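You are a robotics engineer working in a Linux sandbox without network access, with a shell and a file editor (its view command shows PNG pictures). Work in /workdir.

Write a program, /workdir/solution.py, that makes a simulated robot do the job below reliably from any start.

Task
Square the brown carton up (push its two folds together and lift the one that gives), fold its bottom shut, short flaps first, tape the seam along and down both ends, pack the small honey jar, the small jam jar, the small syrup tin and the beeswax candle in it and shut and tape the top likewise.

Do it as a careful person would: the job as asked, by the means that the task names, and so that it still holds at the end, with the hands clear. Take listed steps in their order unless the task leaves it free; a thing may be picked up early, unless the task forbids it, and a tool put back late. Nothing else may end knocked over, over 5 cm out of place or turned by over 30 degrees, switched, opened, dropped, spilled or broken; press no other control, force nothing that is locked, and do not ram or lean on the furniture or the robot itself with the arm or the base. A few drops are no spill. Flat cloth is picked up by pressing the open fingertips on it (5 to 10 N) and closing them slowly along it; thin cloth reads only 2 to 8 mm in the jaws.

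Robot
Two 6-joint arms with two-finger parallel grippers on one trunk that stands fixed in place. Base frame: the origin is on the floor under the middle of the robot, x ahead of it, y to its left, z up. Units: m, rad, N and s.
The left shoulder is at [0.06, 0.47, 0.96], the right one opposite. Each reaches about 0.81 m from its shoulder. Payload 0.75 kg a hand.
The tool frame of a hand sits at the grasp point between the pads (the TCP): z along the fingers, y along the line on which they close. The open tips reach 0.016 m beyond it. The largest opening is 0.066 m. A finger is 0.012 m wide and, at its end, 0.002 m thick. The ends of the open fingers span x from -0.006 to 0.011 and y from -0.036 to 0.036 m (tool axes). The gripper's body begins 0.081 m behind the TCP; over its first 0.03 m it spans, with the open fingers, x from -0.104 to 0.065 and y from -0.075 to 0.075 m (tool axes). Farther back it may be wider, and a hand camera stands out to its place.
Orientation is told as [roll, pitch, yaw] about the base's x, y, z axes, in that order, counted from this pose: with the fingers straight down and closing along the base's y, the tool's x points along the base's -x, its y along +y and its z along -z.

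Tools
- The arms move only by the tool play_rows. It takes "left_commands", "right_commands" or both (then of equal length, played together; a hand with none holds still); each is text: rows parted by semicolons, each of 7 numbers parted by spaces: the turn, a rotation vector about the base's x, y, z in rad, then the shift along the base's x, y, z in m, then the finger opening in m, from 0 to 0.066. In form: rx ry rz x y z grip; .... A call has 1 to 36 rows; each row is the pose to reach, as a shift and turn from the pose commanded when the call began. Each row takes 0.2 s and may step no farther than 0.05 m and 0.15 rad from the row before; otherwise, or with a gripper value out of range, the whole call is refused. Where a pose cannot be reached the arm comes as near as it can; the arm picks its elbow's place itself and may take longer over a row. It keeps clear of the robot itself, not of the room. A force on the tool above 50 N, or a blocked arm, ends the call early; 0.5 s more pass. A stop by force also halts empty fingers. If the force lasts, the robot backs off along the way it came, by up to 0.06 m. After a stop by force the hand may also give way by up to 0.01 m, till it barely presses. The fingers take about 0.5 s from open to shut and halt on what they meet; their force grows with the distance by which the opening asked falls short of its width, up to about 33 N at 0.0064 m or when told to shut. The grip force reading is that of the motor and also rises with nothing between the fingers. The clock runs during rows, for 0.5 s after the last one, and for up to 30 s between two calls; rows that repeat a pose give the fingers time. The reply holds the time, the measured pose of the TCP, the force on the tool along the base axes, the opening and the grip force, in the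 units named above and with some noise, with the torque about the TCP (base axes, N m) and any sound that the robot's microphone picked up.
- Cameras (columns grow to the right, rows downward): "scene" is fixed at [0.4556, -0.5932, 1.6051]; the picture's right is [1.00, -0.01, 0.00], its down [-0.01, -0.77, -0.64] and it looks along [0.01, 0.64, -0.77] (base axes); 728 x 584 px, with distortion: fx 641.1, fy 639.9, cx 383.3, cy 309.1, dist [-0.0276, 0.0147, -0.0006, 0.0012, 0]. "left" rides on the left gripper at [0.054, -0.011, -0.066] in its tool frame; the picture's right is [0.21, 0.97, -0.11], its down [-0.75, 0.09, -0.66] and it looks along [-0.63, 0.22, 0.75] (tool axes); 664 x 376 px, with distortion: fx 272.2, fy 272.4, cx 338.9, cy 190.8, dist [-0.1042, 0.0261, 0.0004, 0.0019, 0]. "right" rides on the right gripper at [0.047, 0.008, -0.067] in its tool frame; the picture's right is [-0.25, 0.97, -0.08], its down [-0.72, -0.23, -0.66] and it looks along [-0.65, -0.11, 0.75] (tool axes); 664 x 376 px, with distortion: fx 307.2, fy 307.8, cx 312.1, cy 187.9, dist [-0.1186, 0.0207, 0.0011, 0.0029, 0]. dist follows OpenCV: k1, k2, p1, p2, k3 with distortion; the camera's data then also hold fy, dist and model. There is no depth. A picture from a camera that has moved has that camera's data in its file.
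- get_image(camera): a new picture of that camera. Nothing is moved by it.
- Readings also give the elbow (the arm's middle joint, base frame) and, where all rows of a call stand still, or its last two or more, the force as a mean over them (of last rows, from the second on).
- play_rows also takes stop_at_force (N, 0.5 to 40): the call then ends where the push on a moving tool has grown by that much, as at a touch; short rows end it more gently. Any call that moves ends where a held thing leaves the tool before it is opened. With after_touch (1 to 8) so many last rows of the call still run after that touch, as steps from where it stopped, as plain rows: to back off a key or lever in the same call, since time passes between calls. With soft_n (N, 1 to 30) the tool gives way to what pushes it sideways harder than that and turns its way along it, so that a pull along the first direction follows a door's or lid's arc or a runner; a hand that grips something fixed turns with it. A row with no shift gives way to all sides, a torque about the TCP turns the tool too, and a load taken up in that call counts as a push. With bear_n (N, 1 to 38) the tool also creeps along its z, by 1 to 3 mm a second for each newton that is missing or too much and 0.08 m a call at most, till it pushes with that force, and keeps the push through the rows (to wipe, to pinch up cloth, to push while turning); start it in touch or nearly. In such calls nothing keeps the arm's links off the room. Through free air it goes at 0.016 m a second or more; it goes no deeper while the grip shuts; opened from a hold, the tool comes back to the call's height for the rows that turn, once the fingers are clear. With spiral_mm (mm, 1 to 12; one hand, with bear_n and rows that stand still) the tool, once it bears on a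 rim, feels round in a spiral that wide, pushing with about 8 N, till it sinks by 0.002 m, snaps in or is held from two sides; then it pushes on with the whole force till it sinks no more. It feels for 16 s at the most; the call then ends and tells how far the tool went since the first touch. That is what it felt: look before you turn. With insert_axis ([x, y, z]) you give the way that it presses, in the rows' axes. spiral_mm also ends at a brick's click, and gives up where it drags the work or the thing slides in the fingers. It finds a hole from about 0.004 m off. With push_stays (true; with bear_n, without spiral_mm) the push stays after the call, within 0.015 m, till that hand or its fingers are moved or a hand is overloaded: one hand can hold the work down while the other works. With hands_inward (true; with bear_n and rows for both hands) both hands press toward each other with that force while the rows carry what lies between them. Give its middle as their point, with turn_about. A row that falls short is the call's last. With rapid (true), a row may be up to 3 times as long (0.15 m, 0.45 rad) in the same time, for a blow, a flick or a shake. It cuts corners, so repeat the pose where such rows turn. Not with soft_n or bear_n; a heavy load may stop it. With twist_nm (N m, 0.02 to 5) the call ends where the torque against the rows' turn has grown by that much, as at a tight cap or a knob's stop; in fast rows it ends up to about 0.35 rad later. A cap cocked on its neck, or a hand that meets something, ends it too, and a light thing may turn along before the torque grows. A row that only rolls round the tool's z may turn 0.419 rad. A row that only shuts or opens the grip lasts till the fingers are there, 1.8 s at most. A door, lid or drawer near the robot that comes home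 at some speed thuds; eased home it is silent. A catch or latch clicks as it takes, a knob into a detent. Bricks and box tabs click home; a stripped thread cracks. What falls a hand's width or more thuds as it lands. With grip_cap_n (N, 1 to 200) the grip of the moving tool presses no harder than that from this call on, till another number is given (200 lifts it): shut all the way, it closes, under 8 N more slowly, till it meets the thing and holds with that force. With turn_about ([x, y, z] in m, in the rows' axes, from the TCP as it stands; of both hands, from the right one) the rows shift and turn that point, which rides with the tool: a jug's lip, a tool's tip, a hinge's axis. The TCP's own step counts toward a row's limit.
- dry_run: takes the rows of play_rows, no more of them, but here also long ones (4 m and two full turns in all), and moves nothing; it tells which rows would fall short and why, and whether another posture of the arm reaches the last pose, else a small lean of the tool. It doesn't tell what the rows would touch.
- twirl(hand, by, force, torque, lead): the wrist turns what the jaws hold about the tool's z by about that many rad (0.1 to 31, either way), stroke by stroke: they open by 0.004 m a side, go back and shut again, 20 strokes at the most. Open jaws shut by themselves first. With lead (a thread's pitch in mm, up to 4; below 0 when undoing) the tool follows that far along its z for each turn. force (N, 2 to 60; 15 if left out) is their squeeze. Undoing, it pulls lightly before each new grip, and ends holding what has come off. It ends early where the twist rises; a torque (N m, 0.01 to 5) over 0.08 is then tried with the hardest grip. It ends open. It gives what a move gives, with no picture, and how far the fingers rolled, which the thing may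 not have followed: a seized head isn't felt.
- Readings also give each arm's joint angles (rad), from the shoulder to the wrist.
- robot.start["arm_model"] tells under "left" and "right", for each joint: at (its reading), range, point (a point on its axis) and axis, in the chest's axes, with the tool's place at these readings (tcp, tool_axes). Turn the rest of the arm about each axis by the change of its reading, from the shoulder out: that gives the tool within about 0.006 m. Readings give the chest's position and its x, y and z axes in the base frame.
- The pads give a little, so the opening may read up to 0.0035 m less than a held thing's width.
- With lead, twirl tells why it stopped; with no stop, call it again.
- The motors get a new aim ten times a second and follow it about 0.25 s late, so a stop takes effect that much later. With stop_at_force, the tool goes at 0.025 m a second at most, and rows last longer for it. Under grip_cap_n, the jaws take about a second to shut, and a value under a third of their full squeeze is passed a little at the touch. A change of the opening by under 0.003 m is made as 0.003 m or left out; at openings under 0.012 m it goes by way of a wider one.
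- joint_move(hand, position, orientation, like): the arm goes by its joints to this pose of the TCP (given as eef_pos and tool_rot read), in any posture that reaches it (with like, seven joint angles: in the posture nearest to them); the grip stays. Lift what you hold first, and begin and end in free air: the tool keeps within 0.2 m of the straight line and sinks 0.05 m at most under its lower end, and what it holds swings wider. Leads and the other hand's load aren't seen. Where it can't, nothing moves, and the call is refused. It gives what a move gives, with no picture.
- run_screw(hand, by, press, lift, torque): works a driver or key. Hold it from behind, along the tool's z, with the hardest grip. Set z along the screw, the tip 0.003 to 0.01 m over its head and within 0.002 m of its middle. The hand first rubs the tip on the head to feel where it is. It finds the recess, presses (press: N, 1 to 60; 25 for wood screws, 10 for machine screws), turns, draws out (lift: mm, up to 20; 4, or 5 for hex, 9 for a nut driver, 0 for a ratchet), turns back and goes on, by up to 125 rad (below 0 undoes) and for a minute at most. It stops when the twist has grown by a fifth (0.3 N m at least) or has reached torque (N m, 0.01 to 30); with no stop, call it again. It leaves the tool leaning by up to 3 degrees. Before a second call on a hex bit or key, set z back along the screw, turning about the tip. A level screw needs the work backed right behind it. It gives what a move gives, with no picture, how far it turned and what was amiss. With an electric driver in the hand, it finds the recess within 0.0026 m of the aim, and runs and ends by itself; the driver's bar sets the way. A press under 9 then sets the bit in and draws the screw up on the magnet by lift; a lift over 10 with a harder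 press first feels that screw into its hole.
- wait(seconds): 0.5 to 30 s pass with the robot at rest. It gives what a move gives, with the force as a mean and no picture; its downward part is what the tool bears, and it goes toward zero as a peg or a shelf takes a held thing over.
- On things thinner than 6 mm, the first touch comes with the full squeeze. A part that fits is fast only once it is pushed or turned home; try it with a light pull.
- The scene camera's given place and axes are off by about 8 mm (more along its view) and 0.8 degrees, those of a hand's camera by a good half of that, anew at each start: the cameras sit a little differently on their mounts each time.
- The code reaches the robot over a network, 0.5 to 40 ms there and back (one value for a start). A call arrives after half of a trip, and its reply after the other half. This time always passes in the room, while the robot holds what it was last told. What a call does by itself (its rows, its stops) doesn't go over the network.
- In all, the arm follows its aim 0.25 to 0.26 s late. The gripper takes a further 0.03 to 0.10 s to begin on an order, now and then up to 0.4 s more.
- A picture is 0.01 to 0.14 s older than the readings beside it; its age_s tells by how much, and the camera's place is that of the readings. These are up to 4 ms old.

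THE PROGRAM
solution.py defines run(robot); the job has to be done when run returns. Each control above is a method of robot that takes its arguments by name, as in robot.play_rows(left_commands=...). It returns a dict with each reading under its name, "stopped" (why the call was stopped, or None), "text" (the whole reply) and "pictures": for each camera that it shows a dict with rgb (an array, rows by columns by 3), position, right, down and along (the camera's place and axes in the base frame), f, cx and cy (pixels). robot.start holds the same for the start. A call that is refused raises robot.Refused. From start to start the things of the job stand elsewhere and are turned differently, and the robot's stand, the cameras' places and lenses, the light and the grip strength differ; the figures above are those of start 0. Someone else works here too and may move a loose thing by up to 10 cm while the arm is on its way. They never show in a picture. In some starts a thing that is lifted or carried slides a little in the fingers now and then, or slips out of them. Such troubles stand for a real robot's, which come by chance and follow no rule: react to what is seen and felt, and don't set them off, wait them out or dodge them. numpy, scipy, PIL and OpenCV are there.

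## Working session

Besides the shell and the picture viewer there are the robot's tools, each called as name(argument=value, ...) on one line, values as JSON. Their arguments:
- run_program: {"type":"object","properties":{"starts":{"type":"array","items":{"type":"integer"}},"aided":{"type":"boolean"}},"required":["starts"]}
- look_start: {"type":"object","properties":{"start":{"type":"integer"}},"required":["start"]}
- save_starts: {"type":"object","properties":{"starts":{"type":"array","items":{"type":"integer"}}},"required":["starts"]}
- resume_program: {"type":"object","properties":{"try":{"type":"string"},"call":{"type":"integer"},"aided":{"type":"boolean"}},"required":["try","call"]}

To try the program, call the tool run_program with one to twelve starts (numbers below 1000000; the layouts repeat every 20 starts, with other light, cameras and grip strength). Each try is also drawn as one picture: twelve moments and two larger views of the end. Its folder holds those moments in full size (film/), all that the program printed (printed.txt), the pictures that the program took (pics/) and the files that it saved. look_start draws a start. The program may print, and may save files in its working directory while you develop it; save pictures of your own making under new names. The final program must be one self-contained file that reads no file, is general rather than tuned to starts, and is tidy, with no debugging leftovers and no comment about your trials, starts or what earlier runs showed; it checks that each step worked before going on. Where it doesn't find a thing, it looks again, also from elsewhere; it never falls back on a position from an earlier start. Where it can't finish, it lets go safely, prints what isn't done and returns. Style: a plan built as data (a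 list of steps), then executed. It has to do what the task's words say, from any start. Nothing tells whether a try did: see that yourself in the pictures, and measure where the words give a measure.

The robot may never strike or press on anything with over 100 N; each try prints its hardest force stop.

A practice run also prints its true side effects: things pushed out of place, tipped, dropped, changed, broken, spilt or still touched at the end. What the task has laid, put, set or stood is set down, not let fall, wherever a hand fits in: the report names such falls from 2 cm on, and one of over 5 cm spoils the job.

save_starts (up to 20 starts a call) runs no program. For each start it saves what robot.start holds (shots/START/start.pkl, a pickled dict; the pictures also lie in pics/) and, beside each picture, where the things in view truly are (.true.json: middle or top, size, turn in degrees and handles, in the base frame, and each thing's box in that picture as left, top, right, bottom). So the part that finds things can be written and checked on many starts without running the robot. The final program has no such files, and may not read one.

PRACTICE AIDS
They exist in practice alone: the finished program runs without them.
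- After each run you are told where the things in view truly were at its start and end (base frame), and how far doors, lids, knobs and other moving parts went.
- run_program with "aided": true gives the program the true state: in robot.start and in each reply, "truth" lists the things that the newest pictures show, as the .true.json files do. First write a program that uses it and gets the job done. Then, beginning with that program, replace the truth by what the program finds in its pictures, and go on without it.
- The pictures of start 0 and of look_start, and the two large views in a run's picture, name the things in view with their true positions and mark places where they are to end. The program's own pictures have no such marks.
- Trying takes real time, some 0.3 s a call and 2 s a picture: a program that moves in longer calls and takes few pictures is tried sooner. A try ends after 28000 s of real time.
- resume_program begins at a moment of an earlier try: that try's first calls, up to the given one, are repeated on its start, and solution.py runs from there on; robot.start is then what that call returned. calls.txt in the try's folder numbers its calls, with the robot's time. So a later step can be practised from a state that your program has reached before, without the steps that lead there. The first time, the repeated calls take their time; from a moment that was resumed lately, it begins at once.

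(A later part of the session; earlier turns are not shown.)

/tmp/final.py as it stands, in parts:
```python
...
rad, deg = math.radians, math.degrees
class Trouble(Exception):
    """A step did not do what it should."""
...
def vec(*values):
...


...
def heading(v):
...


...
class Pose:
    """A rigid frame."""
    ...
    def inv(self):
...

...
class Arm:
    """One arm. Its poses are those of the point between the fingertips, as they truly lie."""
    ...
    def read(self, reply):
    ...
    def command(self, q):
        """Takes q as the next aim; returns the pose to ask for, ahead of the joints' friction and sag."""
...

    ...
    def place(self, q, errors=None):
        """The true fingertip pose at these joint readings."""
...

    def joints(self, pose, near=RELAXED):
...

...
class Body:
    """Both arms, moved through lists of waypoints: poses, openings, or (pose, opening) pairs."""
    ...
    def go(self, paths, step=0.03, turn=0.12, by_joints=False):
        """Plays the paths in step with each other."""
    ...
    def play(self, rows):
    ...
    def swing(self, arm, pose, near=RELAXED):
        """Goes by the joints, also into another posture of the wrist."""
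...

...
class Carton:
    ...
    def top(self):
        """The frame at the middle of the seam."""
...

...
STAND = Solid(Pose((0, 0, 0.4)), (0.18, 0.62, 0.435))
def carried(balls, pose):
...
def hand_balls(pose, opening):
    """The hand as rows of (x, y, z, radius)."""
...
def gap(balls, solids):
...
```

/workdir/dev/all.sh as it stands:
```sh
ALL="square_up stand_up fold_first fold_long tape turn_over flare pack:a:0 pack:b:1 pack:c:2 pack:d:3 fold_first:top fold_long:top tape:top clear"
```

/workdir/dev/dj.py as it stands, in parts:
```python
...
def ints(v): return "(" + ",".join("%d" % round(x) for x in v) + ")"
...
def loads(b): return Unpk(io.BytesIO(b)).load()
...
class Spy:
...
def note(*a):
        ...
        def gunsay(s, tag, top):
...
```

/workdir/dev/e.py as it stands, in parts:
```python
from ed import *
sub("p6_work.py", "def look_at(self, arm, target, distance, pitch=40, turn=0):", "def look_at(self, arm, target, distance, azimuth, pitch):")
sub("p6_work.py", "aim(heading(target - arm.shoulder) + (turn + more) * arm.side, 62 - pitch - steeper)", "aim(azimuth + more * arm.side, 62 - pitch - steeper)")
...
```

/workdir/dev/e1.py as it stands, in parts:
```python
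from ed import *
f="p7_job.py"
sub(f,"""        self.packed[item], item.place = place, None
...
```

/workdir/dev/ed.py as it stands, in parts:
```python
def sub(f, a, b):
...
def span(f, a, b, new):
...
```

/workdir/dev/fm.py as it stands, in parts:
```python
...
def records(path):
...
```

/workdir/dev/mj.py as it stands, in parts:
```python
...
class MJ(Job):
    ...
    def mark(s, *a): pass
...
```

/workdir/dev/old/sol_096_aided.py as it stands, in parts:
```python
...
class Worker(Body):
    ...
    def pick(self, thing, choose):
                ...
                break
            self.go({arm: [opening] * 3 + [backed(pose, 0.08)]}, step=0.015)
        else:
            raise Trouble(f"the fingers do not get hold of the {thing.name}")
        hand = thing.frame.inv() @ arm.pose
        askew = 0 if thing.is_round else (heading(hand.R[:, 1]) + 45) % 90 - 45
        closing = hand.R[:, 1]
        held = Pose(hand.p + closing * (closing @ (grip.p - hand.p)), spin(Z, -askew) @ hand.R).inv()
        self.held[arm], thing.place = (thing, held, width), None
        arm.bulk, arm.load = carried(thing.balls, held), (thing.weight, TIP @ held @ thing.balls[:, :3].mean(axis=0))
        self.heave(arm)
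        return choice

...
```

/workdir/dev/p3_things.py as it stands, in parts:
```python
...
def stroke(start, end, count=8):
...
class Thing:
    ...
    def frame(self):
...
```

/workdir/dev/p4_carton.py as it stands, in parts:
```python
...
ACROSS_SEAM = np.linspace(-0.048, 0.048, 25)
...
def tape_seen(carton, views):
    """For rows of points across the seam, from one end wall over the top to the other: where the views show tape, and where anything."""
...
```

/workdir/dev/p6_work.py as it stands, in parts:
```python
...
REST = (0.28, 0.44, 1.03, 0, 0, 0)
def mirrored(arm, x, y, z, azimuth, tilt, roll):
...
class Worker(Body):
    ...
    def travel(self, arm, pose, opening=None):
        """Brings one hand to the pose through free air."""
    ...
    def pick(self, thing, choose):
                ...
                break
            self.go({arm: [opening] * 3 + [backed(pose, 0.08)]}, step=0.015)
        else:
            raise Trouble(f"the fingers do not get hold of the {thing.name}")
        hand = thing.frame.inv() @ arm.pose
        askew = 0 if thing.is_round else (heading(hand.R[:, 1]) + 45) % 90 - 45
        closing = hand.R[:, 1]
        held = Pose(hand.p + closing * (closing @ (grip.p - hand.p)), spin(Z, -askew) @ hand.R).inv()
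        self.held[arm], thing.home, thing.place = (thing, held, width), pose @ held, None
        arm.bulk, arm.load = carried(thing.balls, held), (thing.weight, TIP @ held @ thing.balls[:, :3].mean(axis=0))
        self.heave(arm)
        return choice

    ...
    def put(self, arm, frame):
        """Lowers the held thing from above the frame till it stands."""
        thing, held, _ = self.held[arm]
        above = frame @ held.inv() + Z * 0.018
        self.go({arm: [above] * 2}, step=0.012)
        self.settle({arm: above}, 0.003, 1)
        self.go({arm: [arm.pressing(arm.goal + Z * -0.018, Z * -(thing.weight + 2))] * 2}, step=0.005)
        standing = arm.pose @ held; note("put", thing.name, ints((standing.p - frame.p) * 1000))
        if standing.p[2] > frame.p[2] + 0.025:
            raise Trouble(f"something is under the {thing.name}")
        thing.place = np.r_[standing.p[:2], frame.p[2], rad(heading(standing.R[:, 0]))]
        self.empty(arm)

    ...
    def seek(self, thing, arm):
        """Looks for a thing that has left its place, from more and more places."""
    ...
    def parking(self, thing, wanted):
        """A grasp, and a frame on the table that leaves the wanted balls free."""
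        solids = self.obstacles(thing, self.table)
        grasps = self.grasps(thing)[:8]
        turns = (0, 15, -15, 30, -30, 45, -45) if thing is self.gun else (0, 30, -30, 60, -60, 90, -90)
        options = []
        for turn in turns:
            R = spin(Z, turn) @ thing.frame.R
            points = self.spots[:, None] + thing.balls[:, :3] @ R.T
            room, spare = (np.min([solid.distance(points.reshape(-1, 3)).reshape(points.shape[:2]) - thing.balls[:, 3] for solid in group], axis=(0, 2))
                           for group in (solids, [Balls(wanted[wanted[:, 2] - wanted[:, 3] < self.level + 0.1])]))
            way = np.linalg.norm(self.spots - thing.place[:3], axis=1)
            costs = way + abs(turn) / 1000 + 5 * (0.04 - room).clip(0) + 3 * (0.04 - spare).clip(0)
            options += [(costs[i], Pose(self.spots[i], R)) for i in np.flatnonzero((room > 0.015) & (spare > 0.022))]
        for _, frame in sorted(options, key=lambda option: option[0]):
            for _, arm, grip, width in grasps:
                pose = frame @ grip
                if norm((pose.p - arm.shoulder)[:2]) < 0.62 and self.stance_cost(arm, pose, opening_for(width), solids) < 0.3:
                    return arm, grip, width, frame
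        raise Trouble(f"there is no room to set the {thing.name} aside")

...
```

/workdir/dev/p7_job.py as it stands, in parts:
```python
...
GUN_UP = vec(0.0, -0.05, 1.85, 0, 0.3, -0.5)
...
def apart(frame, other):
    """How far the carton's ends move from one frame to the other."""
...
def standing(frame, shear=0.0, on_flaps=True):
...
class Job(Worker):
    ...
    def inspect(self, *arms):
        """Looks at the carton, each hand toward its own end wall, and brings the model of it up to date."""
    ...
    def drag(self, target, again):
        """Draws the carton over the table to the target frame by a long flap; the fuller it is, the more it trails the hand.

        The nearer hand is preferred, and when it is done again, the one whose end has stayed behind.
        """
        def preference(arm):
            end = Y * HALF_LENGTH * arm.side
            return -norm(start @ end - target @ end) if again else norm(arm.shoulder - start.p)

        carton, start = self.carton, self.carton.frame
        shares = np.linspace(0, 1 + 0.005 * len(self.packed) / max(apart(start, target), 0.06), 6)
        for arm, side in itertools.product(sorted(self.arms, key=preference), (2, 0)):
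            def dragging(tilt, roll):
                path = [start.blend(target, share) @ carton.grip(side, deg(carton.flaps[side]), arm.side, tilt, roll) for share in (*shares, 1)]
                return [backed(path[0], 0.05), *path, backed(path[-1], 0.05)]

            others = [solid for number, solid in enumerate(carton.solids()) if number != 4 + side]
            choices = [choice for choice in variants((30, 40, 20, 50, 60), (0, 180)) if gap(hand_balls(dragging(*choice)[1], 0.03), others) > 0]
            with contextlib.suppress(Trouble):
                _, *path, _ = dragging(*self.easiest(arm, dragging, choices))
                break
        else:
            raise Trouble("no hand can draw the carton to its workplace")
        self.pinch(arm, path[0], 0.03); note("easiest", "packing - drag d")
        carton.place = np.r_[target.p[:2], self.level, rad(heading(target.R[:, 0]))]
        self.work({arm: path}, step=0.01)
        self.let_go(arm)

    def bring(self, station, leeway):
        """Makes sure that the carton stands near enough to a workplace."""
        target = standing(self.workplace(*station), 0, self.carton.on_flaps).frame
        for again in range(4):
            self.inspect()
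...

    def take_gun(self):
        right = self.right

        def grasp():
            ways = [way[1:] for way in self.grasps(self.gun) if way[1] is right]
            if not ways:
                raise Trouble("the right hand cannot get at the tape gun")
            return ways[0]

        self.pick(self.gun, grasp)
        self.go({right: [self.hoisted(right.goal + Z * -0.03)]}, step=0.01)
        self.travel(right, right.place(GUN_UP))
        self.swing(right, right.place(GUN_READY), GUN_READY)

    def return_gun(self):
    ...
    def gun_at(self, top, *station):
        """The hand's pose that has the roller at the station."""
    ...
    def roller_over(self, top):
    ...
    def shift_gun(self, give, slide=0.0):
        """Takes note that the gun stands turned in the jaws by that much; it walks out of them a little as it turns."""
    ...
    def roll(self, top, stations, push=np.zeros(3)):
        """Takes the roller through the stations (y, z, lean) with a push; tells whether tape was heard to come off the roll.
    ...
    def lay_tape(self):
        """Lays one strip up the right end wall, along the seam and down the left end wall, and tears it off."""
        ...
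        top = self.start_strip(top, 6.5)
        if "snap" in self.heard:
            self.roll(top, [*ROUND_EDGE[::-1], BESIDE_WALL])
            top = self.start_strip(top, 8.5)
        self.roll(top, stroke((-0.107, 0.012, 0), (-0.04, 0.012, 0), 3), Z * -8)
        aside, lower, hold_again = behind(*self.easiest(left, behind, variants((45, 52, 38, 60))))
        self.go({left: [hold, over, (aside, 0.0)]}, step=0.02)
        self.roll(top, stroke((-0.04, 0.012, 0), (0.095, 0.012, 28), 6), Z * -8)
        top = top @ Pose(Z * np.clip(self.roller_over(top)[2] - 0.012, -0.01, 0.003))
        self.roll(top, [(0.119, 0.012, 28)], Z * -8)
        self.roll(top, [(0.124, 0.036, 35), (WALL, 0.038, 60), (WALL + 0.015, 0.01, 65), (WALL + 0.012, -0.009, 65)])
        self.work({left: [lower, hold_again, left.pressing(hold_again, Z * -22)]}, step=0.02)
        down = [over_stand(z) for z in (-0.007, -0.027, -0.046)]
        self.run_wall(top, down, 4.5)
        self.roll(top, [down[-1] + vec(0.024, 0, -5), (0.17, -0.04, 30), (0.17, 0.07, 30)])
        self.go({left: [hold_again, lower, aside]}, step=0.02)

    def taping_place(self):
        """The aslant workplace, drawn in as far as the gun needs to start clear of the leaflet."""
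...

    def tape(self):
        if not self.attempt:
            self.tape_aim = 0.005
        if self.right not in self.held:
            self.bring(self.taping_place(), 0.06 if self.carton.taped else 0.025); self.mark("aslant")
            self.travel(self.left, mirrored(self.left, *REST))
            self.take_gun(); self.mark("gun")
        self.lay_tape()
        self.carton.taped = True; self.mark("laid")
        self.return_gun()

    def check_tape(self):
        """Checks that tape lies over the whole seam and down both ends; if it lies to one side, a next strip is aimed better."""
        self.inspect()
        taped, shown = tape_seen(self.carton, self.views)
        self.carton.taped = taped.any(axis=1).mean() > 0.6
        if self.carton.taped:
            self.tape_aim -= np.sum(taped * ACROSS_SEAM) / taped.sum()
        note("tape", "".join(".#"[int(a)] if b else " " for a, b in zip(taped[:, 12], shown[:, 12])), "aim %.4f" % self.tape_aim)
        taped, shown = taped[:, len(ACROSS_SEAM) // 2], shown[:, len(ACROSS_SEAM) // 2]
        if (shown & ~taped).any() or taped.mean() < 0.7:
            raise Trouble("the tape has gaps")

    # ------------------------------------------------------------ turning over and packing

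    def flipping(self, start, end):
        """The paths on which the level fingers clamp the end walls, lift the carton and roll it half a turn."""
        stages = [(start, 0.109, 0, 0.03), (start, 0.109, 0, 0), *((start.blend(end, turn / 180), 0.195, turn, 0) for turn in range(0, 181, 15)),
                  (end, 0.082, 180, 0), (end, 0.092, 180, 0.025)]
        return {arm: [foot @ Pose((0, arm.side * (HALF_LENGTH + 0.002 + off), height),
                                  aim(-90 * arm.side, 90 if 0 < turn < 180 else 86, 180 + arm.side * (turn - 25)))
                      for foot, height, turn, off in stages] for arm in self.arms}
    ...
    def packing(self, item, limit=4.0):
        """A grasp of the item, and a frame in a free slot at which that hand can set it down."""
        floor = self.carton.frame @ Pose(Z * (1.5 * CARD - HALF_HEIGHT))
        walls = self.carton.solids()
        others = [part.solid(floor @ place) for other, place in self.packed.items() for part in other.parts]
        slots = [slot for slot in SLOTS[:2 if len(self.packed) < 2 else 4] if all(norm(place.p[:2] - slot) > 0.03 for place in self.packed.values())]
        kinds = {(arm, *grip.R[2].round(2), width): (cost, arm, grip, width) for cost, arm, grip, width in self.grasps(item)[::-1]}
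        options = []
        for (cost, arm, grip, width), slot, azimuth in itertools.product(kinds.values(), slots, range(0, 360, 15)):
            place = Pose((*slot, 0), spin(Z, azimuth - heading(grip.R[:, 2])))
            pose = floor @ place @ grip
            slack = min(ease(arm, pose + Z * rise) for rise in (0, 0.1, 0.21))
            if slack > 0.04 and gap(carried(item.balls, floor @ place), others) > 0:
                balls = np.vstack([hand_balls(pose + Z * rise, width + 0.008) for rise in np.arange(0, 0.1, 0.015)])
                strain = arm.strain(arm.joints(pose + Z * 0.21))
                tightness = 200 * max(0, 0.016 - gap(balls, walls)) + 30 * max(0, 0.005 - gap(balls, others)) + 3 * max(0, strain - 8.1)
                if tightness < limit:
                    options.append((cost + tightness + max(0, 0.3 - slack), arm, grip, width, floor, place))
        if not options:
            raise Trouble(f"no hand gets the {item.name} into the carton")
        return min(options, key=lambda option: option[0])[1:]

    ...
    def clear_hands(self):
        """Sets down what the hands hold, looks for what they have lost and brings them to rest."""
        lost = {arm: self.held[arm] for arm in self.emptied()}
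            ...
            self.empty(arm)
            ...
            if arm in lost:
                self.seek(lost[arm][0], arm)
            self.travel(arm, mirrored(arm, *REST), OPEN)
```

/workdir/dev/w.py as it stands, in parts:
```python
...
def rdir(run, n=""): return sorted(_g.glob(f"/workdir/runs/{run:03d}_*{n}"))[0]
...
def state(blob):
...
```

View /workdir/my/a.png

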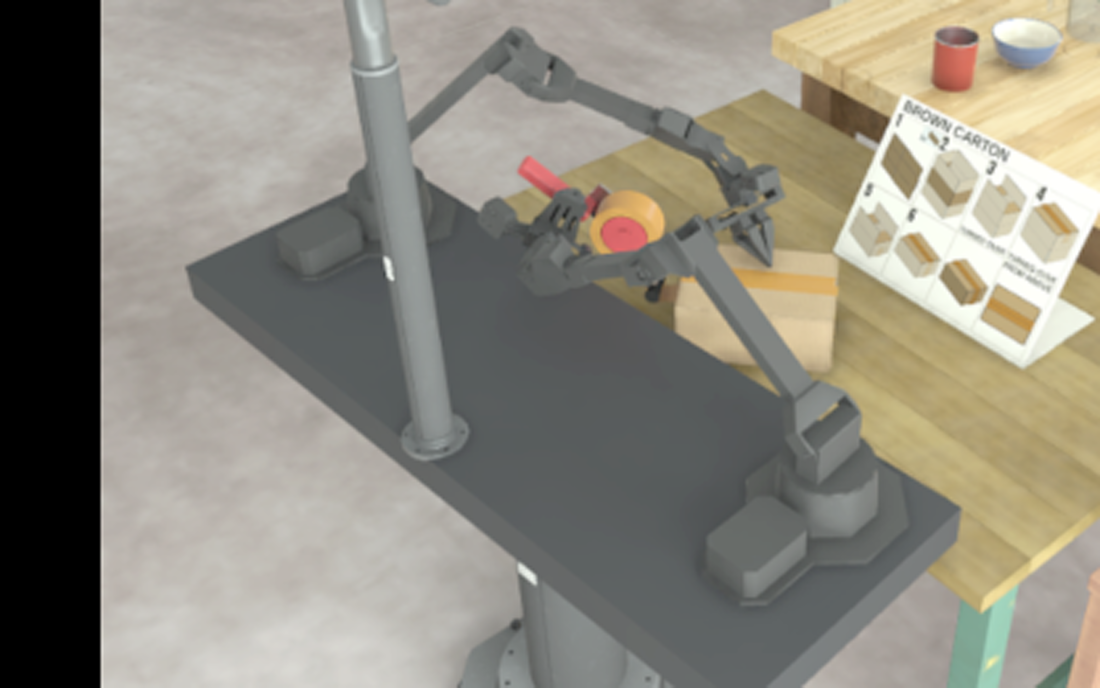

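```bash
cd /workdir/dev; cat > t6.py <<'E'
exec(open("/workdir/dev/w.py").read())
rec = [r for r in records(rdir(108, 702) + "/marks.pkl") if r["tag"] == "wall"][0]
j = state(rec["state"]); R = j.right; top, down = j.tear
path = [down[-1], down[-1] + vec(0.024,0,-5), *stroke(down[-1] + vec(0.024,0,-5), (0.17,-0.04,30), 5)[1:], (0.17,0.07,30)]
P = [j.gun_at(top, *s) for s in path]
for give in (0, -12):
    j.shift_gun(give)
    for s, p in zip(path, P):
        G = p @ j.held[R][1]; q = R.joints(p, R.q_sent)
        print(give, np.round(s,3), ints(p.p*1000), ints(q*100), "roller", ints(G @ j.gun.roller * 1000), "gun-stand %.3f gun-table %.3f hand-stand %.3f" % (gap(carried(j.gun.balls, G), [STAND]), gap(carried(j.gun.balls, G), [j.table]), gap(hand_balls(p, 0.02), [STAND])))
j.shift_gun(0); p = R.place(vec(162,95,130,121,-115,-166)/100); G = p @ j.held[R][1]
print(ints(top.inv() @ G @ j.gun.roller*1000), "gun-stand %.3f gun-table %.3f hand-stand %.3f" % (gap(carried(j.gun.balls, G), [STAND]), gap(carried(j.gun.balls, G), [j.table]), gap(hand_balls(p, 0.02), [STAND])), R.errors)
E
python3 t6.py
```

```text
0 [ 0.136 -0.046 61.   ] (205,180,918) (164,96,120,124,-116,-192) roller (284,37,789) gun-stand 0.040 gun-table 0.042 hand-stand 0.005
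0 [ 0.16  -0.046 56.   ] (198,191,931) (165,97,113,127,-115,-191) roller (270,56,789) gun-stand 0.038 gun-table 0.042 hand-stand 0.020
0 [ 0.162 -0.044 49.5  ] (207,178,949) (164,89,122,126,-115,-177) roller (269,59,790) gun-stand 0.046 gun-table 0.044 hand-stand 0.041
0 [ 0.165 -0.043 43.   ] (216,165,965) (162,82,131,124,-114,-164) roller (267,61,792) gun-stand 0.053 gun-table 0.045 hand-stand 0.060
0 [ 0.167 -0.042 36.5  ] (226,150,978) (160,74,140,122,-113,-150) roller (266,63,793) gun-stand 0.054 gun-table 0.047 hand-stand 0.077
0 [ 0.17 -0.04 30.  ] (236,135,989) (158,68,149,119,-112,-136) roller (264,65,795) gun-stand 0.055 gun-table 0.048 hand-stand 0.090
0 [ 0.17  0.07 30.  ] (236,135,1099) (158,51,138,135,-104,-166) roller (264,65,905) gun-stand 0.087 gun-table 0.158 hand-stand 0.200
-12 [ 0.136 -0.046 61.   ] (205,180,918) (164,96,120,124,-116,-192) roller (268,60,756) gun-stand 0.027 gun-table 0.009 hand-stand 0.005
-12 [ 0.16  -0.046 56.   ] (198,191,931) (165,97,113,127,-115,-191) roller (253,82,758) gun-stand 0.023 gun-table 0.012 hand-stand 0.020
-12 [ 0.162 -0.044 49.5  ] (207,178,949) (164,89,122,126,-115,-177) roller (249,87,763) gun-stand 0.029 gun-table 0.017 hand-stand 0.041
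-12 [ 0.165 -0.043 43.   ] (216,165,965) (162,82,131,124,-114,-164) roller (246,91,769) gun-stand 0.035 gun-table 0.022 hand-stand 0.060
-12 [ 0.167 -0.042 36.5  ] (226,150,978) (160,74,140,122,-113,-150) roller (244,95,775) gun-stand 0.037 gun-table 0.028 hand-stand 0.077
-12 [ 0.17 -0.04 30.  ] (236,135,989) (158,68,149,119,-112,-136) roller (241,99,781) gun-stand 0.036 gun-table 0.034 hand-stand 0.090
-12 [ 0.17  0.07 30.  ] (236,135,1099) (158,51,138,135,-104,-166) roller (241,99,891) gun-stand 0.061 gun-table 0.144 hand-stand 0.200
(0,137,-102) gun-stand 0.033 gun-table -0.014 hand-stand -0.013 [-0.005 -0.003 -0.006  0.015  0.033 -0.054 -0.001  0.002 -0.003 -0.     0.     0.   ]
```

```bash
cd /workdir/dev; cat > x.py <<'E'
def run(robot):
    r = robot.start
    R = Arm("right", r); print(r["right_joint angles"], r["right_grip_width"], r["right_contact_force"])
    rec = [r for r in records("/workdir/runs/107_start702/marks.pkl") if r["tag"] == "start"][1]
    b = Body(robot); R = b.right; old = loads(rec["state"])["right"]; R.errors, R.load = old.errors, old.load
    R.q_sent = vec(163, 97, 118, 126, -118, -220) / 100; R.lead = vec(0, 1, -1, -1, -1, -1); R.sent = R.command(vec(162, 96, 123, 124, -118, -210) / 100); R.grip = 0.0
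    for q, n in (((163, 91, 125, 123, -116, -179), 5), ((162, 85, 133, 122, -115, -167), 3), ((160, 79, 140, 120, -114, -155), 3)):
        b.play({R: [(x, 0.0) for x in np.linspace(R.q_sent, vec(*q) / 100, n + 1)[1:]]})
        print(q, ints(R.q * 100), ints(R.force), R.width, b.heard)
E
./mkx x.py
```

```text
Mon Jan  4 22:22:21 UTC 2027
```

resume_program(try="107_start702", call=406, aided=true)

```text
start 702: the program ran to its end; ended at 896 s after 3 calls; force stops 0; side effects: gift carton front top is still touched; gift tape gun is still touched; picture: runs/109_start702/film.png
truly, at the start (base frame, m): brown carton middle [0.409, 0.028, 0.732], turned -103.0 degrees; small honey jar middle [0.533, 0.169, 0.765], turned -66.0 degrees; brown carton inside top [0.365, 0.039, 0.819], turned -103.0 degrees; small jam jar middle [0.449, -0.395, 0.762], turned 15.0 degrees; small syrup tin middle [0.36, 0.229, 0.766], turned 24.0 degrees; beeswax candle middle [0.287, -0.338, 0.759], turned -17.0 degrees; brown carton back wall middle [0.37, -0.137, 0.742], turned to 178.0 degrees (shut 90.0, open 0.0); brown carton back top flap middle [0.461, -0.158, 0.742], turned to 0.0 degrees (shut 90.0, open 0.0); brown carton right top flap middle [0.449, -0.192, 0.735], turned to -0.0 degrees (shut 90.0, open 0.0); brown carton back bottom flap middle [0.279, -0.116, 0.742], turned to 0.0 degrees (shut 90.0, open 0.0); brown carton left bottom flap middle [0.329, 0.083, 0.739], turned to 0.0 degrees (shut 90.0, open 0.0); brown carton left wall middle [0.417, 0.063, 0.739], turned to 2.0 degrees (shut 90.0, open 0.0); brown carton front top flap middle [0.5, 0.007, 0.732], turned to 0.0 degrees (shut 90.0, open 0.0); brown carton front bottom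 flap middle [0.317, 0.05, 0.732], turned to 0.0 degrees (shut 90.0, open 0.0); brown carton left top flap middle [0.504, 0.042, 0.739], turned to 0.0 degrees (shut 90.0, open 0.0); carton leaflet middle [0.69, -0.249, 0.863], turned -95.0 degrees
truly, at the end (base frame, m): brown carton middle [0.43, -0.028, 0.783], turned -55.0 degrees; small honey jar middle [0.434, -0.117, 0.772], turned -27.0 degrees; small jam jar middle [0.367, -0.148, 0.769], turned -140.0 degrees; small syrup tin middle [0.385, -0.056, 0.77], turned -10.0 degrees; beeswax candle middle [0.322, -0.093, 0.764], turned 48.0 degrees; brown carton front top flap middle [0.394, -0.053, 0.833], turned to 90.3 degrees (shut 90.0, open 0.0); brown carton back top flap middle [0.326, -0.108, 0.834], turned to 90.2 degrees (shut 90.0, open 0.0); brown carton right top flap middle [0.404, -0.146, 0.83], turned to 90.0 degrees (shut 90.0, open 0.0); red tape gun middle [0.243, 0.105, 0.91], turned -56.0 degrees; brown carton left top flap middle [0.317, -0.015, 0.83], turned to 90.0 degrees (shut 90.0, open 0.0); brown carton front bottom flap middle [0.394, -0.053, 0.732], turned to 90.0 degrees (shut 90.0, open 0.0); brown carton right wall middle [0.43, -0.181, 0.783], turned to 87.7 degrees (shut 90.0, open 0.0); brown carton right bottom flap middle [0.404, -0.146, 0.736], turned to 89.7 degrees (shut 90.0, open 0.0); brown carton back wall middle [0.291, -0.133, 0.783], turned to 92.3 degrees (shut 90.0, open 0.0); brown carton back bottom flap middle [0.326, -0.108, 0.732], turned to 90.0 degrees (shut 90.0, open 0.0); carton leaflet middle [0.69, -0.249, 0.863], turned -95.0 degrees
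truly, parts that move: brown carton back wall turns from 90 (shut) to 0 (open) degrees: 178 at the start, 92.3 to 178 on the way, 92.3 at the end; brown carton back top flap turns from 90 (shut) to 0 (open) degrees: 0 at the start, 0 to 90.3 on the way, 90.2 at the end; brown carton right top flap turns from 90 (shut) to 0 (open) degrees: -0 at the start, -0 to 90 on the way, 90 at the end; brown carton back bottom flap turns from 90 (shut) to 0 (open) degrees: 0 at the start, 0 to 90 on the way, 90 at the end; brown carton left bottom flap turns from 90 (shut) to 0 (open) degrees: 0 at the start, 0 to 0 on the way, 0 at the end; brown carton left wall turns from 90 (shut) to 0 (open) degrees: 2 at the start, 2 to 2 on the way, 2 at the end; brown carton front top flap turns from 90 (shut) to 0 (open) degrees: 0 at the start, 0 to 90.3 on the way, 90.3 at the end; brown carton front bottom flap turns from 90 (shut) to 0 (open) degrees: 0 at the start, 0 to 90 on the way, 90 at the end
[1.634, 0.967, 0.0, 1.223, 1.222, -1.183, -2.068] 0.0244 [-4.5, 18.7, -10.6]
(163, 91, 125, 123, -116, -179) (163,93,124,122,-117,-179) (-1,8,-10) 0.0244 
(162, 85, 133, 122, -115, -167) (162,87,132,121,-115,-166) (-2,16,-12) 0.0244 
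(160, 79, 140, 120, -114, -155) (160,81,139,119,-114,-155) (-2,15,-11) 0.0244
```

```bash
cd /workdir/dev; cat > x.py <<'E'
def run(robot):
    r = robot.start
    rec = [r for r in records("/workdir/runs/107_start702/marks.pkl") if r["tag"] == "start"][1]
    b = Body(robot); R = b.right; old = loads(rec["state"])["right"]; R.errors, R.load = old.errors, old.load
    R.q_sent = vec(163, 97, 118, 126, -118, -220) / 100; R.lead = vec(0, 1, -1, -1, -1, -1); R.sent = R.command(vec(162, 96, 123, 124, -118, -210) / 100); R.grip = 0.0
    A, B, C, D, E, F = (163, 91, 125, 123, -116, -179), (162, 85, 133, 122, -115, -167), (160, 79, 140, 120, -114, -155), (159,73,147,118,-114,-143), (157,67,154,116,-113,-130), (157,49,145,131,-104,-160)
    def mv(*legs):
        rows, q0 = [], R.q_sent
        for q, n in legs:
            rows += [(x, 0.0) for x in np.linspace(q0, vec(*q) / 100, n + 1)[1:]]; q0 = vec(*q) / 100
        t = b.reply["clock"]; b.heard = ""
        try: b.play({R: rows})
        except Trouble as e: print(e)
        print(len(rows), "%.1fs" % (b.reply["clock"] - t), q, ints(R.q * 100), ints((R.sent.p - R.reading.p) * 1000), ints(R.force), R.width, b.heard)
    for leg in ((A, 5), (B, 3), (C, 3), (D, 3), (E, 3)): mv(leg)
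    mv((C, 6), (A, 6))
    mv((B, 3), (C, 3), (D, 3), (E, 3), (F, 14))
E
./mkx x.py
```

```text
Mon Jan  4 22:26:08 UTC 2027
```

resume_program(try="107_start702", call=406)

```text
start 702: the program ran to its end; ended at 907 s after 7 calls; force stops 0; side effects: gift carton front top is still touched; gift tape gun is still touched; picture: runs/110_start702/film.png
truly, at the start (base frame, m): brown carton middle [0.409, 0.028, 0.732], turned -103.0 degrees; small honey jar middle [0.533, 0.169, 0.765], turned -66.0 degrees; brown carton inside top [0.365, 0.039, 0.819], turned -103.0 degrees; small jam jar middle [0.449, -0.395, 0.762], turned 15.0 degrees; small syrup tin middle [0.36, 0.229, 0.766], turned 24.0 degrees; beeswax candle middle [0.287, -0.338, 0.759], turned -17.0 degrees; brown carton back wall middle [0.37, -0.137, 0.742], turned to 178.0 degrees (shut 90.0, open 0.0); brown carton back top flap middle [0.461, -0.158, 0.742], turned to 0.0 degrees (shut 90.0, open 0.0); brown carton right top flap middle [0.449, -0.192, 0.735], turned to -0.0 degrees (shut 90.0, open 0.0); brown carton back bottom flap middle [0.279, -0.116, 0.742], turned to 0.0 degrees (shut 90.0, open 0.0); brown carton left bottom flap middle [0.329, 0.083, 0.739], turned to 0.0 degrees (shut 90.0, open 0.0); brown carton left wall middle [0.417, 0.063, 0.739], turned to 2.0 degrees (shut 90.0, open 0.0); brown carton front top flap middle [0.5, 0.007, 0.732], turned to 0.0 degrees (shut 90.0, open 0.0); brown carton front bottom flap middle [0.317, 0.05, 0.732], turned to 0.0 degrees (shut 90.0, open 0.0); brown carton left top flap middle [0.504, 0.042, 0.739], turned to 0.0 degrees (shut 90.0, open 0.0); carton leaflet middle [0.69, -0.249, 0.863],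 turned -95.0 degrees
truly, at the end (base frame, m): brown carton middle [0.43, -0.028, 0.783], turned -55.0 degrees; brown carton front top flap middle [0.394, -0.053, 0.833], turned to 90.3 degrees (shut 90.0, open 0.0); brown carton back top flap middle [0.326, -0.108, 0.834], turned to 90.2 degrees (shut 90.0, open 0.0); brown carton right top flap middle [0.404, -0.146, 0.83], turned to 90.0 degrees (shut 90.0, open 0.0); red tape gun middle [0.254, 0.089, 1.037], turned -53.0 degrees; brown carton left top flap middle [0.317, -0.015, 0.83], turned to 90.0 degrees (shut 90.0, open 0.0); brown carton right wall middle [0.43, -0.181, 0.783], turned to 87.7 degrees (shut 90.0, open 0.0); brown carton back wall middle [0.291, -0.133, 0.783], turned to 92.3 degrees (shut 90.0, open 0.0); carton leaflet middle [0.69, -0.249, 0.863], turned -95.0 degrees
truly, parts that move: brown carton back wall turns from 90 (shut) to 0 (open) degrees: 178 at the start, 92.3 to 178 on the way, 92.3 at the end; brown carton back top flap turns from 90 (shut) to 0 (open) degrees: 0 at the start, 0 to 90.2 on the way, 90.2 at the end; brown carton right top flap turns from 90 (shut) to 0 (open) degrees: -0 at the start, -0 to 90 on the way, 90 at the end; brown carton back bottom flap turns from 90 (shut) to 0 (open) degrees: 0 at the start, 0 to 0 on the way, 0 at the end; brown carton left bottom flap turns from 90 (shut) to 0 (open) degrees: 0 at the start, 0 to 0 on the way, 0 at the end; brown carton left wall turns from 90 (shut) to 0 (open) degrees: 2 at the start, 2 to 2 on the way, 2 at the end; brown carton front top flap turns from 90 (shut) to 0 (open) degrees: 0 at the start, 0 to 90.3 on the way, 90.3 at the end; brown carton front bottom flap turns from 90 (shut) to 0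 (open) degrees: 0 at the start, 0 to 0 on the way, 0 at the end
5 1.6s (163, 91, 125, 123, -116, -179) (163,93,124,122,-117,-179) (-3,2,48) (-1,8,-10) 0.0244 
3 1.1s (162, 85, 133, 122, -115, -167) (162,87,132,121,-115,-166) (1,0,45) (-2,16,-12) 0.0244 
3 1.1s (160, 79, 140, 120, -114, -155) (160,81,139,119,-114,-155) (0,-1,44) (-2,15,-11) 0.0244 
3 1.4s (159, 73, 147, 118, -114, -143) (159,75,147,117,-114,-142) (0,-1,44) (0,15,-10) 0.0244 
3 1.1s (157, 67, 154, 116, -113, -130) (157,69,154,115,-113,-130) (0,-2,42) (-1,15,-10) 0.0242 
12 3.0s (163, 91, 125, 123, -116, -179) (163,91,125,121,-117,-177) (-2,3,19) (2,-15,0) 0.0241 
26 5.7s (157, 49, 145, 131, -104, -160) (157,51,144,129,-105,-159) (0,-8,47) (-1,0,-11) 0.0241 heard: snap
```

```bash
cd /workdir/dev; cat > x.py <<'E'
def run(robot):
    r = robot.start
    rec = [r for r in records("/workdir/runs/107_start702/marks.pkl") if r["tag"] == "start"][1]
    b = Body(robot); R = b.right; L = b.left; old = loads(rec["state"])["right"]; R.errors, R.load = old.errors, old.load
    S = (162, 96, 123, 124, -118, -210)
    R.q_sent = vec(163, 97, 118, 126, -118, -220) / 100; R.lead = vec(0, 1, -1, -1, -1, -1); R.sent = R.command(vec(*S) / 100); R.grip = 0.0
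    A, B, C, D, E, F = (163, 91, 125, 123, -116, -179), (162, 85, 133, 122, -115, -167), (160, 79, 140, 120, -114, -155), (159,73,147,118,-114,-143), (157,67,154,116,-113,-130), (157,49,145,131,-104,-160)
    def mv(*legs, quiet=False):
        rows, q0 = [], R.q_sent
        for q, n in legs:
            rows += [(x, 0.0) for x in np.linspace(q0, vec(*q) / 100, n + 1)[1:]]; q0 = vec(*q) / 100
        t = b.reply["clock"]; b.heard = ""
        try: b.play({R: rows})
        except Trouble as e: print(str(e)[13:100])
        if not quiet: print(len(rows), "%.1fs" % (b.reply["clock"] - t), q[1:3], ints(R.q * 100), ints((R.sent.p - R.reading.p) * 1000), ints(R.force), R.width, b.heard)
    mv((A, 5), (B, 3), (C, 3), (D, 3), (E, 3), (F, 14))
    mv((E, 8), quiet=True)
    b.go({L: [L.pose + Z * 0.1]}); b.swing(L, mirrored(L, 0.3, 0.6, 1.05, 30, 0, 0))
    LO, HI = (155, 108, 65, 134, -104, -190), (155, 70, 65, 134, -104, -190)
    for n in (36, 18, 9):
        mv((LO, 14), quiet=True); mv((HI, n))
E
./mkx x.py
```

```text
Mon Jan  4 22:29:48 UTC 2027
```

resume_program(try="107_start702", call=406)

```text
start 702: the program ran to its end; ended at 920 s after 10 calls; force stops 3, the hardest at 50 N; side effects: gift tape gun is still touched; picture: runs/111_start702/film.png
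truly, at the start (base frame, m): brown carton middle [0.409, 0.028, 0.732], turned -103.0 degrees; small honey jar middle [0.533, 0.169, 0.765], turned -66.0 degrees; brown carton inside top [0.365, 0.039, 0.819], turned -103.0 degrees; small jam jar middle [0.449, -0.395, 0.762], turned 15.0 degrees; small syrup tin middle [0.36, 0.229, 0.766], turned 24.0 degrees; beeswax candle middle [0.287, -0.338, 0.759], turned -17.0 degrees; brown carton back wall middle [0.37, -0.137, 0.742], turned to 178.0 degrees (shut 90.0, open 0.0); brown carton back top flap middle [0.461, -0.158, 0.742], turned to 0.0 degrees (shut 90.0, open 0.0); brown carton right top flap middle [0.449, -0.192, 0.735], turned to -0.0 degrees (shut 90.0, open 0.0); brown carton back bottom flap middle [0.279, -0.116, 0.742], turned to 0.0 degrees (shut 90.0, open 0.0); brown carton left bottom flap middle [0.329, 0.083, 0.739], turned to 0.0 degrees (shut 90.0, open 0.0); brown carton left wall middle [0.417, 0.063, 0.739], turned to 2.0 degrees (shut 90.0, open 0.0); brown carton front top flap middle [0.5, 0.007, 0.732], turned to 0.0 degrees (shut 90.0, open 0.0); brown carton front bottom flap middle [0.317, 0.05, 0.732], turned to 0.0 degrees (shut 90.0, open 0.0); brown carton left top flap middle [0.504, 0.042, 0.739], turned to 0.0 degrees (shut 90.0, open 0.0); carton leaflet middle [0.69, -0.249, 0.863], turned -95.0 degrees
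truly, at the end (base frame, m): brown carton middle [0.425, -0.02, 0.783], turned -55.0 degrees; red tape gun middle [0.274, 0.192, 0.954], turned -49.0 degrees; brown carton front top flap middle [0.389, -0.045, 0.834], turned to 90.3 degrees (shut 90.0, open 0.0); brown carton back top flap middle [0.322, -0.101, 0.834], turned to 90.2 degrees (shut 90.0, open 0.0); brown carton back wall middle [0.287, -0.126, 0.783], turned to 92.3 degrees (shut 90.0, open 0.0); brown carton right top flap middle [0.4, -0.138, 0.83], turned to 90.0 degrees (shut 90.0, open 0.0)
truly, parts that move: brown carton back wall turns from 90 (shut) to 0 (open) degrees: 178 at the start, 92.3 to 178 on the way, 92.3 at the end; brown carton back top flap turns from 90 (shut) to 0 (open) degrees: 0 at the start, 0 to 90.2 on the way, 90.2 at the end; brown carton right top flap turns from 90 (shut) to 0 (open) degrees: -0 at the start, -0 to 90 on the way, 90 at the end; brown carton back bottom flap turns from 90 (shut) to 0 (open) degrees: 0 at the start, 0 to 0 on the way, 0 at the end; brown carton left bottom flap turns from 90 (shut) to 0 (open) degrees: 0 at the start, 0 to 0 on the way, 0 at the end; brown carton left wall turns from 90 (shut) to 0 (open) degrees: 2 at the start, 2 to 2 on the way, 2 at the end; brown carton front top flap turns from 90 (shut) to 0 (open) degrees: 0 at the start, 0 to 90.3 on the way, 90.3 at the end; brown carton front bottom flap turns from 90 (shut) to 0 (open) degrees: 0 at the start, 0 to 0 on the way, 0 at the end
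31 6.8s (49, 145) (157,51,144,130,-105,-159) (-1,-7,48) (-1,0,-10) 0.0242 heard: snap
stopped in row 9 (right hand): the force on the tool passed its limit at 50 N (the read
36 2.3s (70, 65) (155,107,64,133,-104,-188) (-1,-3,38) (1,8,-3) 0.0239 
stopped in row 4 (right hand): the force on the tool passed its limit at 50 N (the read
18 1.3s (70, 65) (155,111,67,135,-104,-189) (-1,-1,38) (0,-2,-4) 0.0239 
stopped in row 3 (right hand): the force on the tool passed its limit at 50 N (the read
9 1.1s (70, 65) (155,111,66,134,-104,-188) (-1,-2,38) (0,2,-2) 0.0239
```

```bash
cd /workdir/dev; grep -n "home" p*.py | cut -c1-170; sed -n 55,100p p3_things.py; PYTHONPATH=. python3 - <<'E'
from ed import *
sub("p7_job.py", """        self.roll(top, [down[-1] + vec(0.024, 0, -5), (0.17, -0.04, 30), (0.17, 0.07, 30)])
""", """        for station in (down[-1] + vec(0.024, 0, -5), (0.17, -0.04, 30), (0.17, 0.07, 30)):
            self.go({right: [self.gun_at(top, *station)]}, step=0.008, turn=0.1); self.gunsay("tear", top)
""")
sub("p7_job.py", """        top = top @ Pose(Z * np.clip(self.roller_over(top)[2] - 0.012, -0.01, 0.003))
""", """        self.carton.taped = True
        top = top @ Pose(Z * np.clip(self.roller_over(top)[2] - 0.012, -0.01, 0.003))
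""")
sub("p7_job.py", """    def take_gun(self):
        right = self.right

""", """    def lift_gun(self):
        right = self.right

""")
sub("p7_job.py", """step=0.01)
        self.travel(right, right.place(GUN_UP))
""", """step=0.01)

    def take_gun(self):
        right = self.right
        self.lift_gun()
        self.travel(right, right.place(GUN_UP))
""")
span("p7_job.py", "    def tape(self):", "    # ------------------------------------------------------------ turning over", '''    def tape(self):
        """Lays a strip, unless a whole one is there already, and leaves the gun where it came from."""
        if not self.attempt:
            self.tape_aim = 0.005
        if not (self.carton.taped and is_whole(*self.tape_found())):
            self.bring(self.taping_place(), 0.06 if self.carton.taped else 0.025); self.mark("aslant")
            self.travel(self.left, mirrored(self.left, *REST))
            self.take_gun(); self.mark("gun")
            self.lay_tape(); self.mark("laid")
        elif self.gun.is_astray:
            self.lift_gun()
        self.return_gun()

    def tape_found(self):
        self.inspect()
        taped, shown = tape_seen(self.carton, self.views)
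        self.carton.taped = taped.any(axis=1).mean() > 0.6
        return taped, shown

    def check_tape(self):
        """Checks the strip; if it lies to one side, a next one is aimed better."""
        taped, shown = self.tape_found()
        if self.carton.taped:
            self.tape_aim -= np.sum(taped * ACROSS_SEAM) / taped.sum()
        note("tape", "".join(".#"[int(a)] if b else " " for a, b in zip(taped[:, 12], shown[:, 12])), "aim %.4f" % self.tape_aim)
        if not is_whole(taped, shown):
            raise Trouble("the tape has gaps")

''')
open("p4_carton.py", "a").write('''

def is_whole(taped, shown):
    """Whether the tape that is seen lies over all of the seam and down both ends."""
    middle = len(ACROSS_SEAM) // 2
    return taped[:, middle].mean() >= 0.7 and not (shown & ~taped)[:, middle].any()
''')
sub("p7_job.py", """                self.seek(lost[arm][0], arm)
""", """                thing = lost[arm][0]
                self.seek(thing, arm)
                thing.is_astray = apart(thing.frame, thing.home) > 0.035
""")
sub("p6_work.py", """        self.held[arm], thing.home, thing.place = (thing, held, width), pose @ held, None
""", """        self.held[arm], thing.place = (thing, held, width), None
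        thing.home = thing.home if thing.is_astray else pose @ held
""")
sub("p6_work.py", """        thing.place = np.r_[standing.p[:2], frame.p[2], rad(heading(standing.R[:, 0]))]
""", """        thing.place, thing.is_astray = np.r_[standing.p[:2], frame.p[2], rad(heading(standing.R[:, 0]))], False
""")
sub("p6_work.py", """        turns = (0, 15, -15, 30, -30, 45, -45) if thing is self.gun else (0, 30, -30, 60, -60, 90, -90)
        options = []
        for turn in turns:
""", """        options = []
        for turn in (0, 30, -30, 60, -60, 90, -90):
""")
E
cat ed.py; grep -n "turning over" -B3 -A3 p7_job.py
```

```text
p3_things.py:86:        self.place = self.home = None
p3_things.py:143:        return [(Pose(self.handle, aim(turn, 0, 180)) @ TIP, 0.022, abs(turn) / (5 if self.home else 20)) for turn in (0, 6, -6, 11, -11)]
p6_work.py:255:        self.held[arm], thing.home, thing.place = (thing, held, width), pose @ held, None
p7_job.py:360:            self.travel(right, self.hoisted(self.gun.home @ self.held[right][1].inv())); self.gunsay("hoisted %.4f" % (right.width - self.held[right][2]), P
p7_job.py:361:            self.put(right, self.gun.home)
p7_job.py:619:        self.packed[item], item.home, item.place = place, item.frame, None
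p7_job.py:626:        if np.any(np.abs(self.carton.frame.inv() @ item.home.p)[:2] > (HALF_WIDTH, HALF_LENGTH)):
p7_job.py:627:            item.place = np.r_[item.home.p[:2], self.level, 0]
p7_job.py:653:                self.set_down(arm, self.held[arm][0].home)
        else:
            ends = self.middle + vec(*size, 0) / 2 * [(1, 1, 0), (-1, 1, 0), (-1, -1, 0), (1, -1, 0), (1, 1, 0)]
            self.corners = np.vstack([stroke(a, b, round(norm(b - a) / 0.006) + 1)[1:] for a, b in zip(ends, ends[1:])])

    def solid(self, frame):
        pose, height = frame @ Pose(self.middle + Z * (self.low + self.high) / 2), self.high - self.low
        if len(self.size) == 1:
            return Solid(pose, (0, 0, height / 2), self.size[0] / 2)
        return Solid(pose, vec(*self.size, height) / 2)

    def outline(self, eye):
        """Points on the edges that show from the eye, each with the ways along the edge and out from it."""
        along = np.roll(self.corners, -1, axis=0) - self.corners
        middles = self.corners + along / 2
        along /= np.linalg.norm(along, axis=1, keepdims=True)
        out = np.cross(along, Z)
        facing = np.sum((eye - middles) * out, axis=1) > 0
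        rows = [np.hstack([middles + Z * self.high, along, out])[facing | (eye[2] > self.high)],
                np.hstack([middles + Z * self.low, along, out])[facing | (eye[2] < self.low)]]
        for i in np.flatnonzero(facing != np.roll(facing, 1)):
            rows += [np.r_[self.corners[i] + Z * z, Z, out[i]] for z in np.arange(self.low + 0.004, self.high - 0.002, 0.006)]
        return np.vstack(rows)


class Thing:
    """Something that stands on the table. Probes (colour, weight, points) find it; its parts' edges place it exactly."""

    least_score = 0.6

    def __init__(self, name, probes, parts=(), yaws=range(1), rim=None):
        self.name, self.probes, self.parts, self.yaws, self.rim = name, probes, parts, yaws, rim
        self.place = self.home = None

    @property
    def frame(self):
        return table_frame(self.place)

    def solids(self):
        return [] if self.place is None else [part.solid(self.frame) for part in self.parts]


class Leaflet(Thing):
    """The leaning board; its place is the middle of its lower edge."""

    def solids(self):
        return [] if self.place is None else [Solid(self.frame @ Pose(R=spin(Y, 36)) @ Pose((0.05, 0, 0.165)), (0.05, 0.22, 0.165))]
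def sub(f, a, b):
    s = open("/workdir/dev/" + f).read(); assert s.count(a) == 1, (f, a[:60], s.count(a)); open("/workdir/dev/" + f, "w").write(s.replace(a, b))
def span(f, a, b, new):
    s = open("/workdir/dev/" + f).read(); i = s.index(a); j = s.index(b, i) if b else len(s); open("/workdir/dev/" + f, "w").write(s[:i] + new + s[j:])
515-        if not is_whole(taped, shown):
516-            raise Trouble("the tape has gaps")
517-
518:    # ------------------------------------------------------------ turning over and packing
519-
520-    def flipping(self, start, end):
521-        """The paths on which the level fingers clamp the end walls, lift the carton and roll it half a turn."""
```

```bash
cd /workdir/dev; PYTHONPATH=. python3 - <<'E'
from ed import *
sub("p3_things.py", "    least_score = 0.6\n", "    least_score, is_astray = 0.6, False\n")
E
./mkd; ./mkf /tmp/final.py; awk 'length>130' /tmp/final.py | wc -l;  awk 'length>120' /tmp/final.py | wc -l; . ./all.sh; python3 mj.py "$ALL" 2 | tail -5
```

```text
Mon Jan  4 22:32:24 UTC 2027
2173 lines; longest [149, 150, 151, 152, 152]
46
97
    packing - lift_gun:tap-18,lift_gunT:tap-18,run_wallT:stand-0,lay_tapeT:stand4
2 ok 837s/21s hon(53,17)(61,27) syr(36,23)(32,36) tap(37,-52)(37,-52) hon(60,27)(44,-7) jam(45,-40)(38,-11) syr(32,36)(45,6) can(29,-34)(38,-5) tap(37,-52)(37,-52)
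```

resume_program(try="107_start702", call=362, aided=true)

```text
start 702: the program ran to its end; ended at 951 s after 75 calls; force stops 0; side effects: none; picture: runs/112_start702/film.png
truly, at the start (base frame, m): brown carton middle [0.409, 0.028, 0.732], turned -103.0 degrees; small honey jar middle [0.533, 0.169, 0.765], turned -66.0 degrees; brown carton inside top [0.365, 0.039, 0.819], turned -103.0 degrees; small jam jar middle [0.449, -0.395, 0.762], turned 15.0 degrees; small syrup tin middle [0.36, 0.229, 0.766], turned 24.0 degrees; beeswax candle middle [0.287, -0.338, 0.759], turned -17.0 degrees; brown carton back wall middle [0.37, -0.137, 0.742], turned to 178.0 degrees (shut 90.0, open 0.0); brown carton back top flap middle [0.461, -0.158, 0.742], turned to 0.0 degrees (shut 90.0, open 0.0); brown carton right top flap middle [0.449, -0.192, 0.735], turned to -0.0 degrees (shut 90.0, open 0.0); brown carton back bottom flap middle [0.279, -0.116, 0.742], turned to 0.0 degrees (shut 90.0, open 0.0); brown carton left bottom flap middle [0.329, 0.083, 0.739], turned to 0.0 degrees (shut 90.0, open 0.0); brown carton left wall middle [0.417, 0.063, 0.739], turned to 2.0 degrees (shut 90.0, open 0.0); brown carton front top flap middle [0.5, 0.007, 0.732], turned to 0.0 degrees (shut 90.0, open 0.0); brown carton front bottom flap middle [0.317, 0.05, 0.732], turned to 0.0 degrees (shut 90.0, open 0.0); brown carton left top flap middle [0.504, 0.042, 0.739], turned to 0.0 degrees (shut 90.0, open 0.0); carton leaflet middle [0.69, -0.249, 0.863], turned -95.0 degrees
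truly, at the end (base frame, m): brown carton middle [0.43, -0.029, 0.783], turned -55.0 degrees; red tape gun middle [0.36, -0.512, 0.76], turned -55.0 degrees; brown carton right top flap middle [0.404, -0.147, 0.83], turned to 90.0 degrees (shut 90.0, open 0.0); brown carton right wall middle [0.43, -0.181, 0.783], turned to 87.7 degrees (shut 90.0, open 0.0); brown carton back top flap middle [0.327, -0.108, 0.834], turned to 90.2 degrees (shut 90.0, open 0.0); brown carton back wall middle [0.291, -0.133, 0.783], turned to 92.3 degrees (shut 90.0, open 0.0)
truly, parts that move: brown carton back wall turns from 90 (shut) to 0 (open) degrees: 178 at the start, 83.5 to 178 on the way, 92.3 at the end; brown carton back top flap turns from 90 (shut) to 0 (open) degrees: 0 at the start, -12.8 to 90.3 on the way, 90.2 at the end; brown carton right top flap turns from 90 (shut) to 0 (open) degrees: -0 at the start, -0 to 98.5 on the way, 90 at the end; brown carton back bottom flap turns from 90 (shut) to 0 (open) degrees: 0 at the start, -1.5 to 90.3 on the way, 90 at the end; brown carton left bottom flap turns from 90 (shut) to 0 (open) degrees: 0 at the start, 0 to 140.5 on the way, 89.7 at the end; brown carton left wall turns from 90 (shut) to 0 (open) degrees: 2 at the start, 2 to 96.5 on the way, 87.7 at the end; brown carton front top flap turns from 90 (shut) to 0 (open) degrees: 0 at the start, -13.4 to 90.3 on the way, 90.3 at the end; brown carton front bottom flap turns from 90 (shut) to 0 (open) degrees: 0 at the start, 0 to 90.3 on the way, 90 at the end
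resumed 107_start702 aslant 0.0004
Could not tape the top: the move was stopped in row 6 (right hand): the arm was blocked (hand on the robot's body); the commanded pose is now the measured one
reached clear
```

```bash
cd /workdir; grep -n -B7 -A9 TROUBLE runs/112_start702/notes.txt | cut -c1-150; n=$(grep "TEXT.*stopped" runs/112_start702/notes.txt | cut -d' ' -f2); grep -E "^R ($((n-3))|$((n-2))|$((n-1))|$n|$((n+1))) " runs/112_start702/trace.txt; grep ^tape runs/112_start702/notes.txt
```

```text
55-roll (4,134,-17) F(-8,-9,-2) true(7,137,-17) slip(-1,2,0)(0,0) carton(0,-2,2) g-14
56-TEXT 49 heard: rip
57-roll (5,135,-24) F(-7,-8,2) true(6,136,-23) slip(-1,3,0)(0,0) carton(0,-2,2) g-14
58-TEXT 50 heard: rip
59-roll (4,134,-51) F(7,19,-11) true(7,137,-51) slip(-2,2,-1)(0,0) carton(0,-2,2) g-15
60-tear (7,162,-42) F(-8,-14,1) true(9,207,-73) slip(-3,-13,0)(0,-15) carton(0,-2,2) g0
61-TEXT 52 stopped in row 6 (right hand): the arm was blocked (hand on the robot's body); the commanded pose is now the measured one
62:TROUBLE tape the top [1956, 1937, 233, 271, 2241, 1184] the move was stopped in row 6 (right hand): the arm was blocked (hand on the robot's body)
63-TEXT 59 heard: snap
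64-hoisted 0.0000 (383,-661,934) F(9,0,-6) true(-310,-425,-68) slip(-21,-1,-59)(49,0) carton(357,-81,837) g0
65-put tape gun (0,1,0)
66-easiest look 0 0
67-easiest look 0 0
68-fit 0.63
69-track moved1 (1,0,0) yaw-0 sh2/2 fl(90,90,90,90)/(90,90,90,90)
70-tape ######################### aim 0.0059
71-MARK tape:top call 71 t=942.6
R 49 (215,179,920) (-12,6,7) q(163,97,117,127,-117,-230) (2,0,-1,-2,0,4) F(-2,-10,2) w0.0252/28
R 50 (219,172,912) (-12,5,0) q(162,96,122,124,-117,-219) (2,1,0,-2,0,4) F(-5,20,-11) w0.0255/28
R 51 (198,192,933) (-2,2,4) q(165,97,112,127,-115,-191) (0,0,0,-1,0,0) F(1,-16,1) w0.0256/28
R 52 (237,135,991) (-25,36,-94) q(158,67,149,119,-112,-136) (5,28,-22,3,-3,-34) F(2,-14,1) w0.0217/28
R 53 (212,171,898) (0,0,0) q(163,95,127,123,-114,-170) (0,0,0,0,0,0) F(0,-15,1) w0.0217/28
tape ######################### aim 0.0059
```

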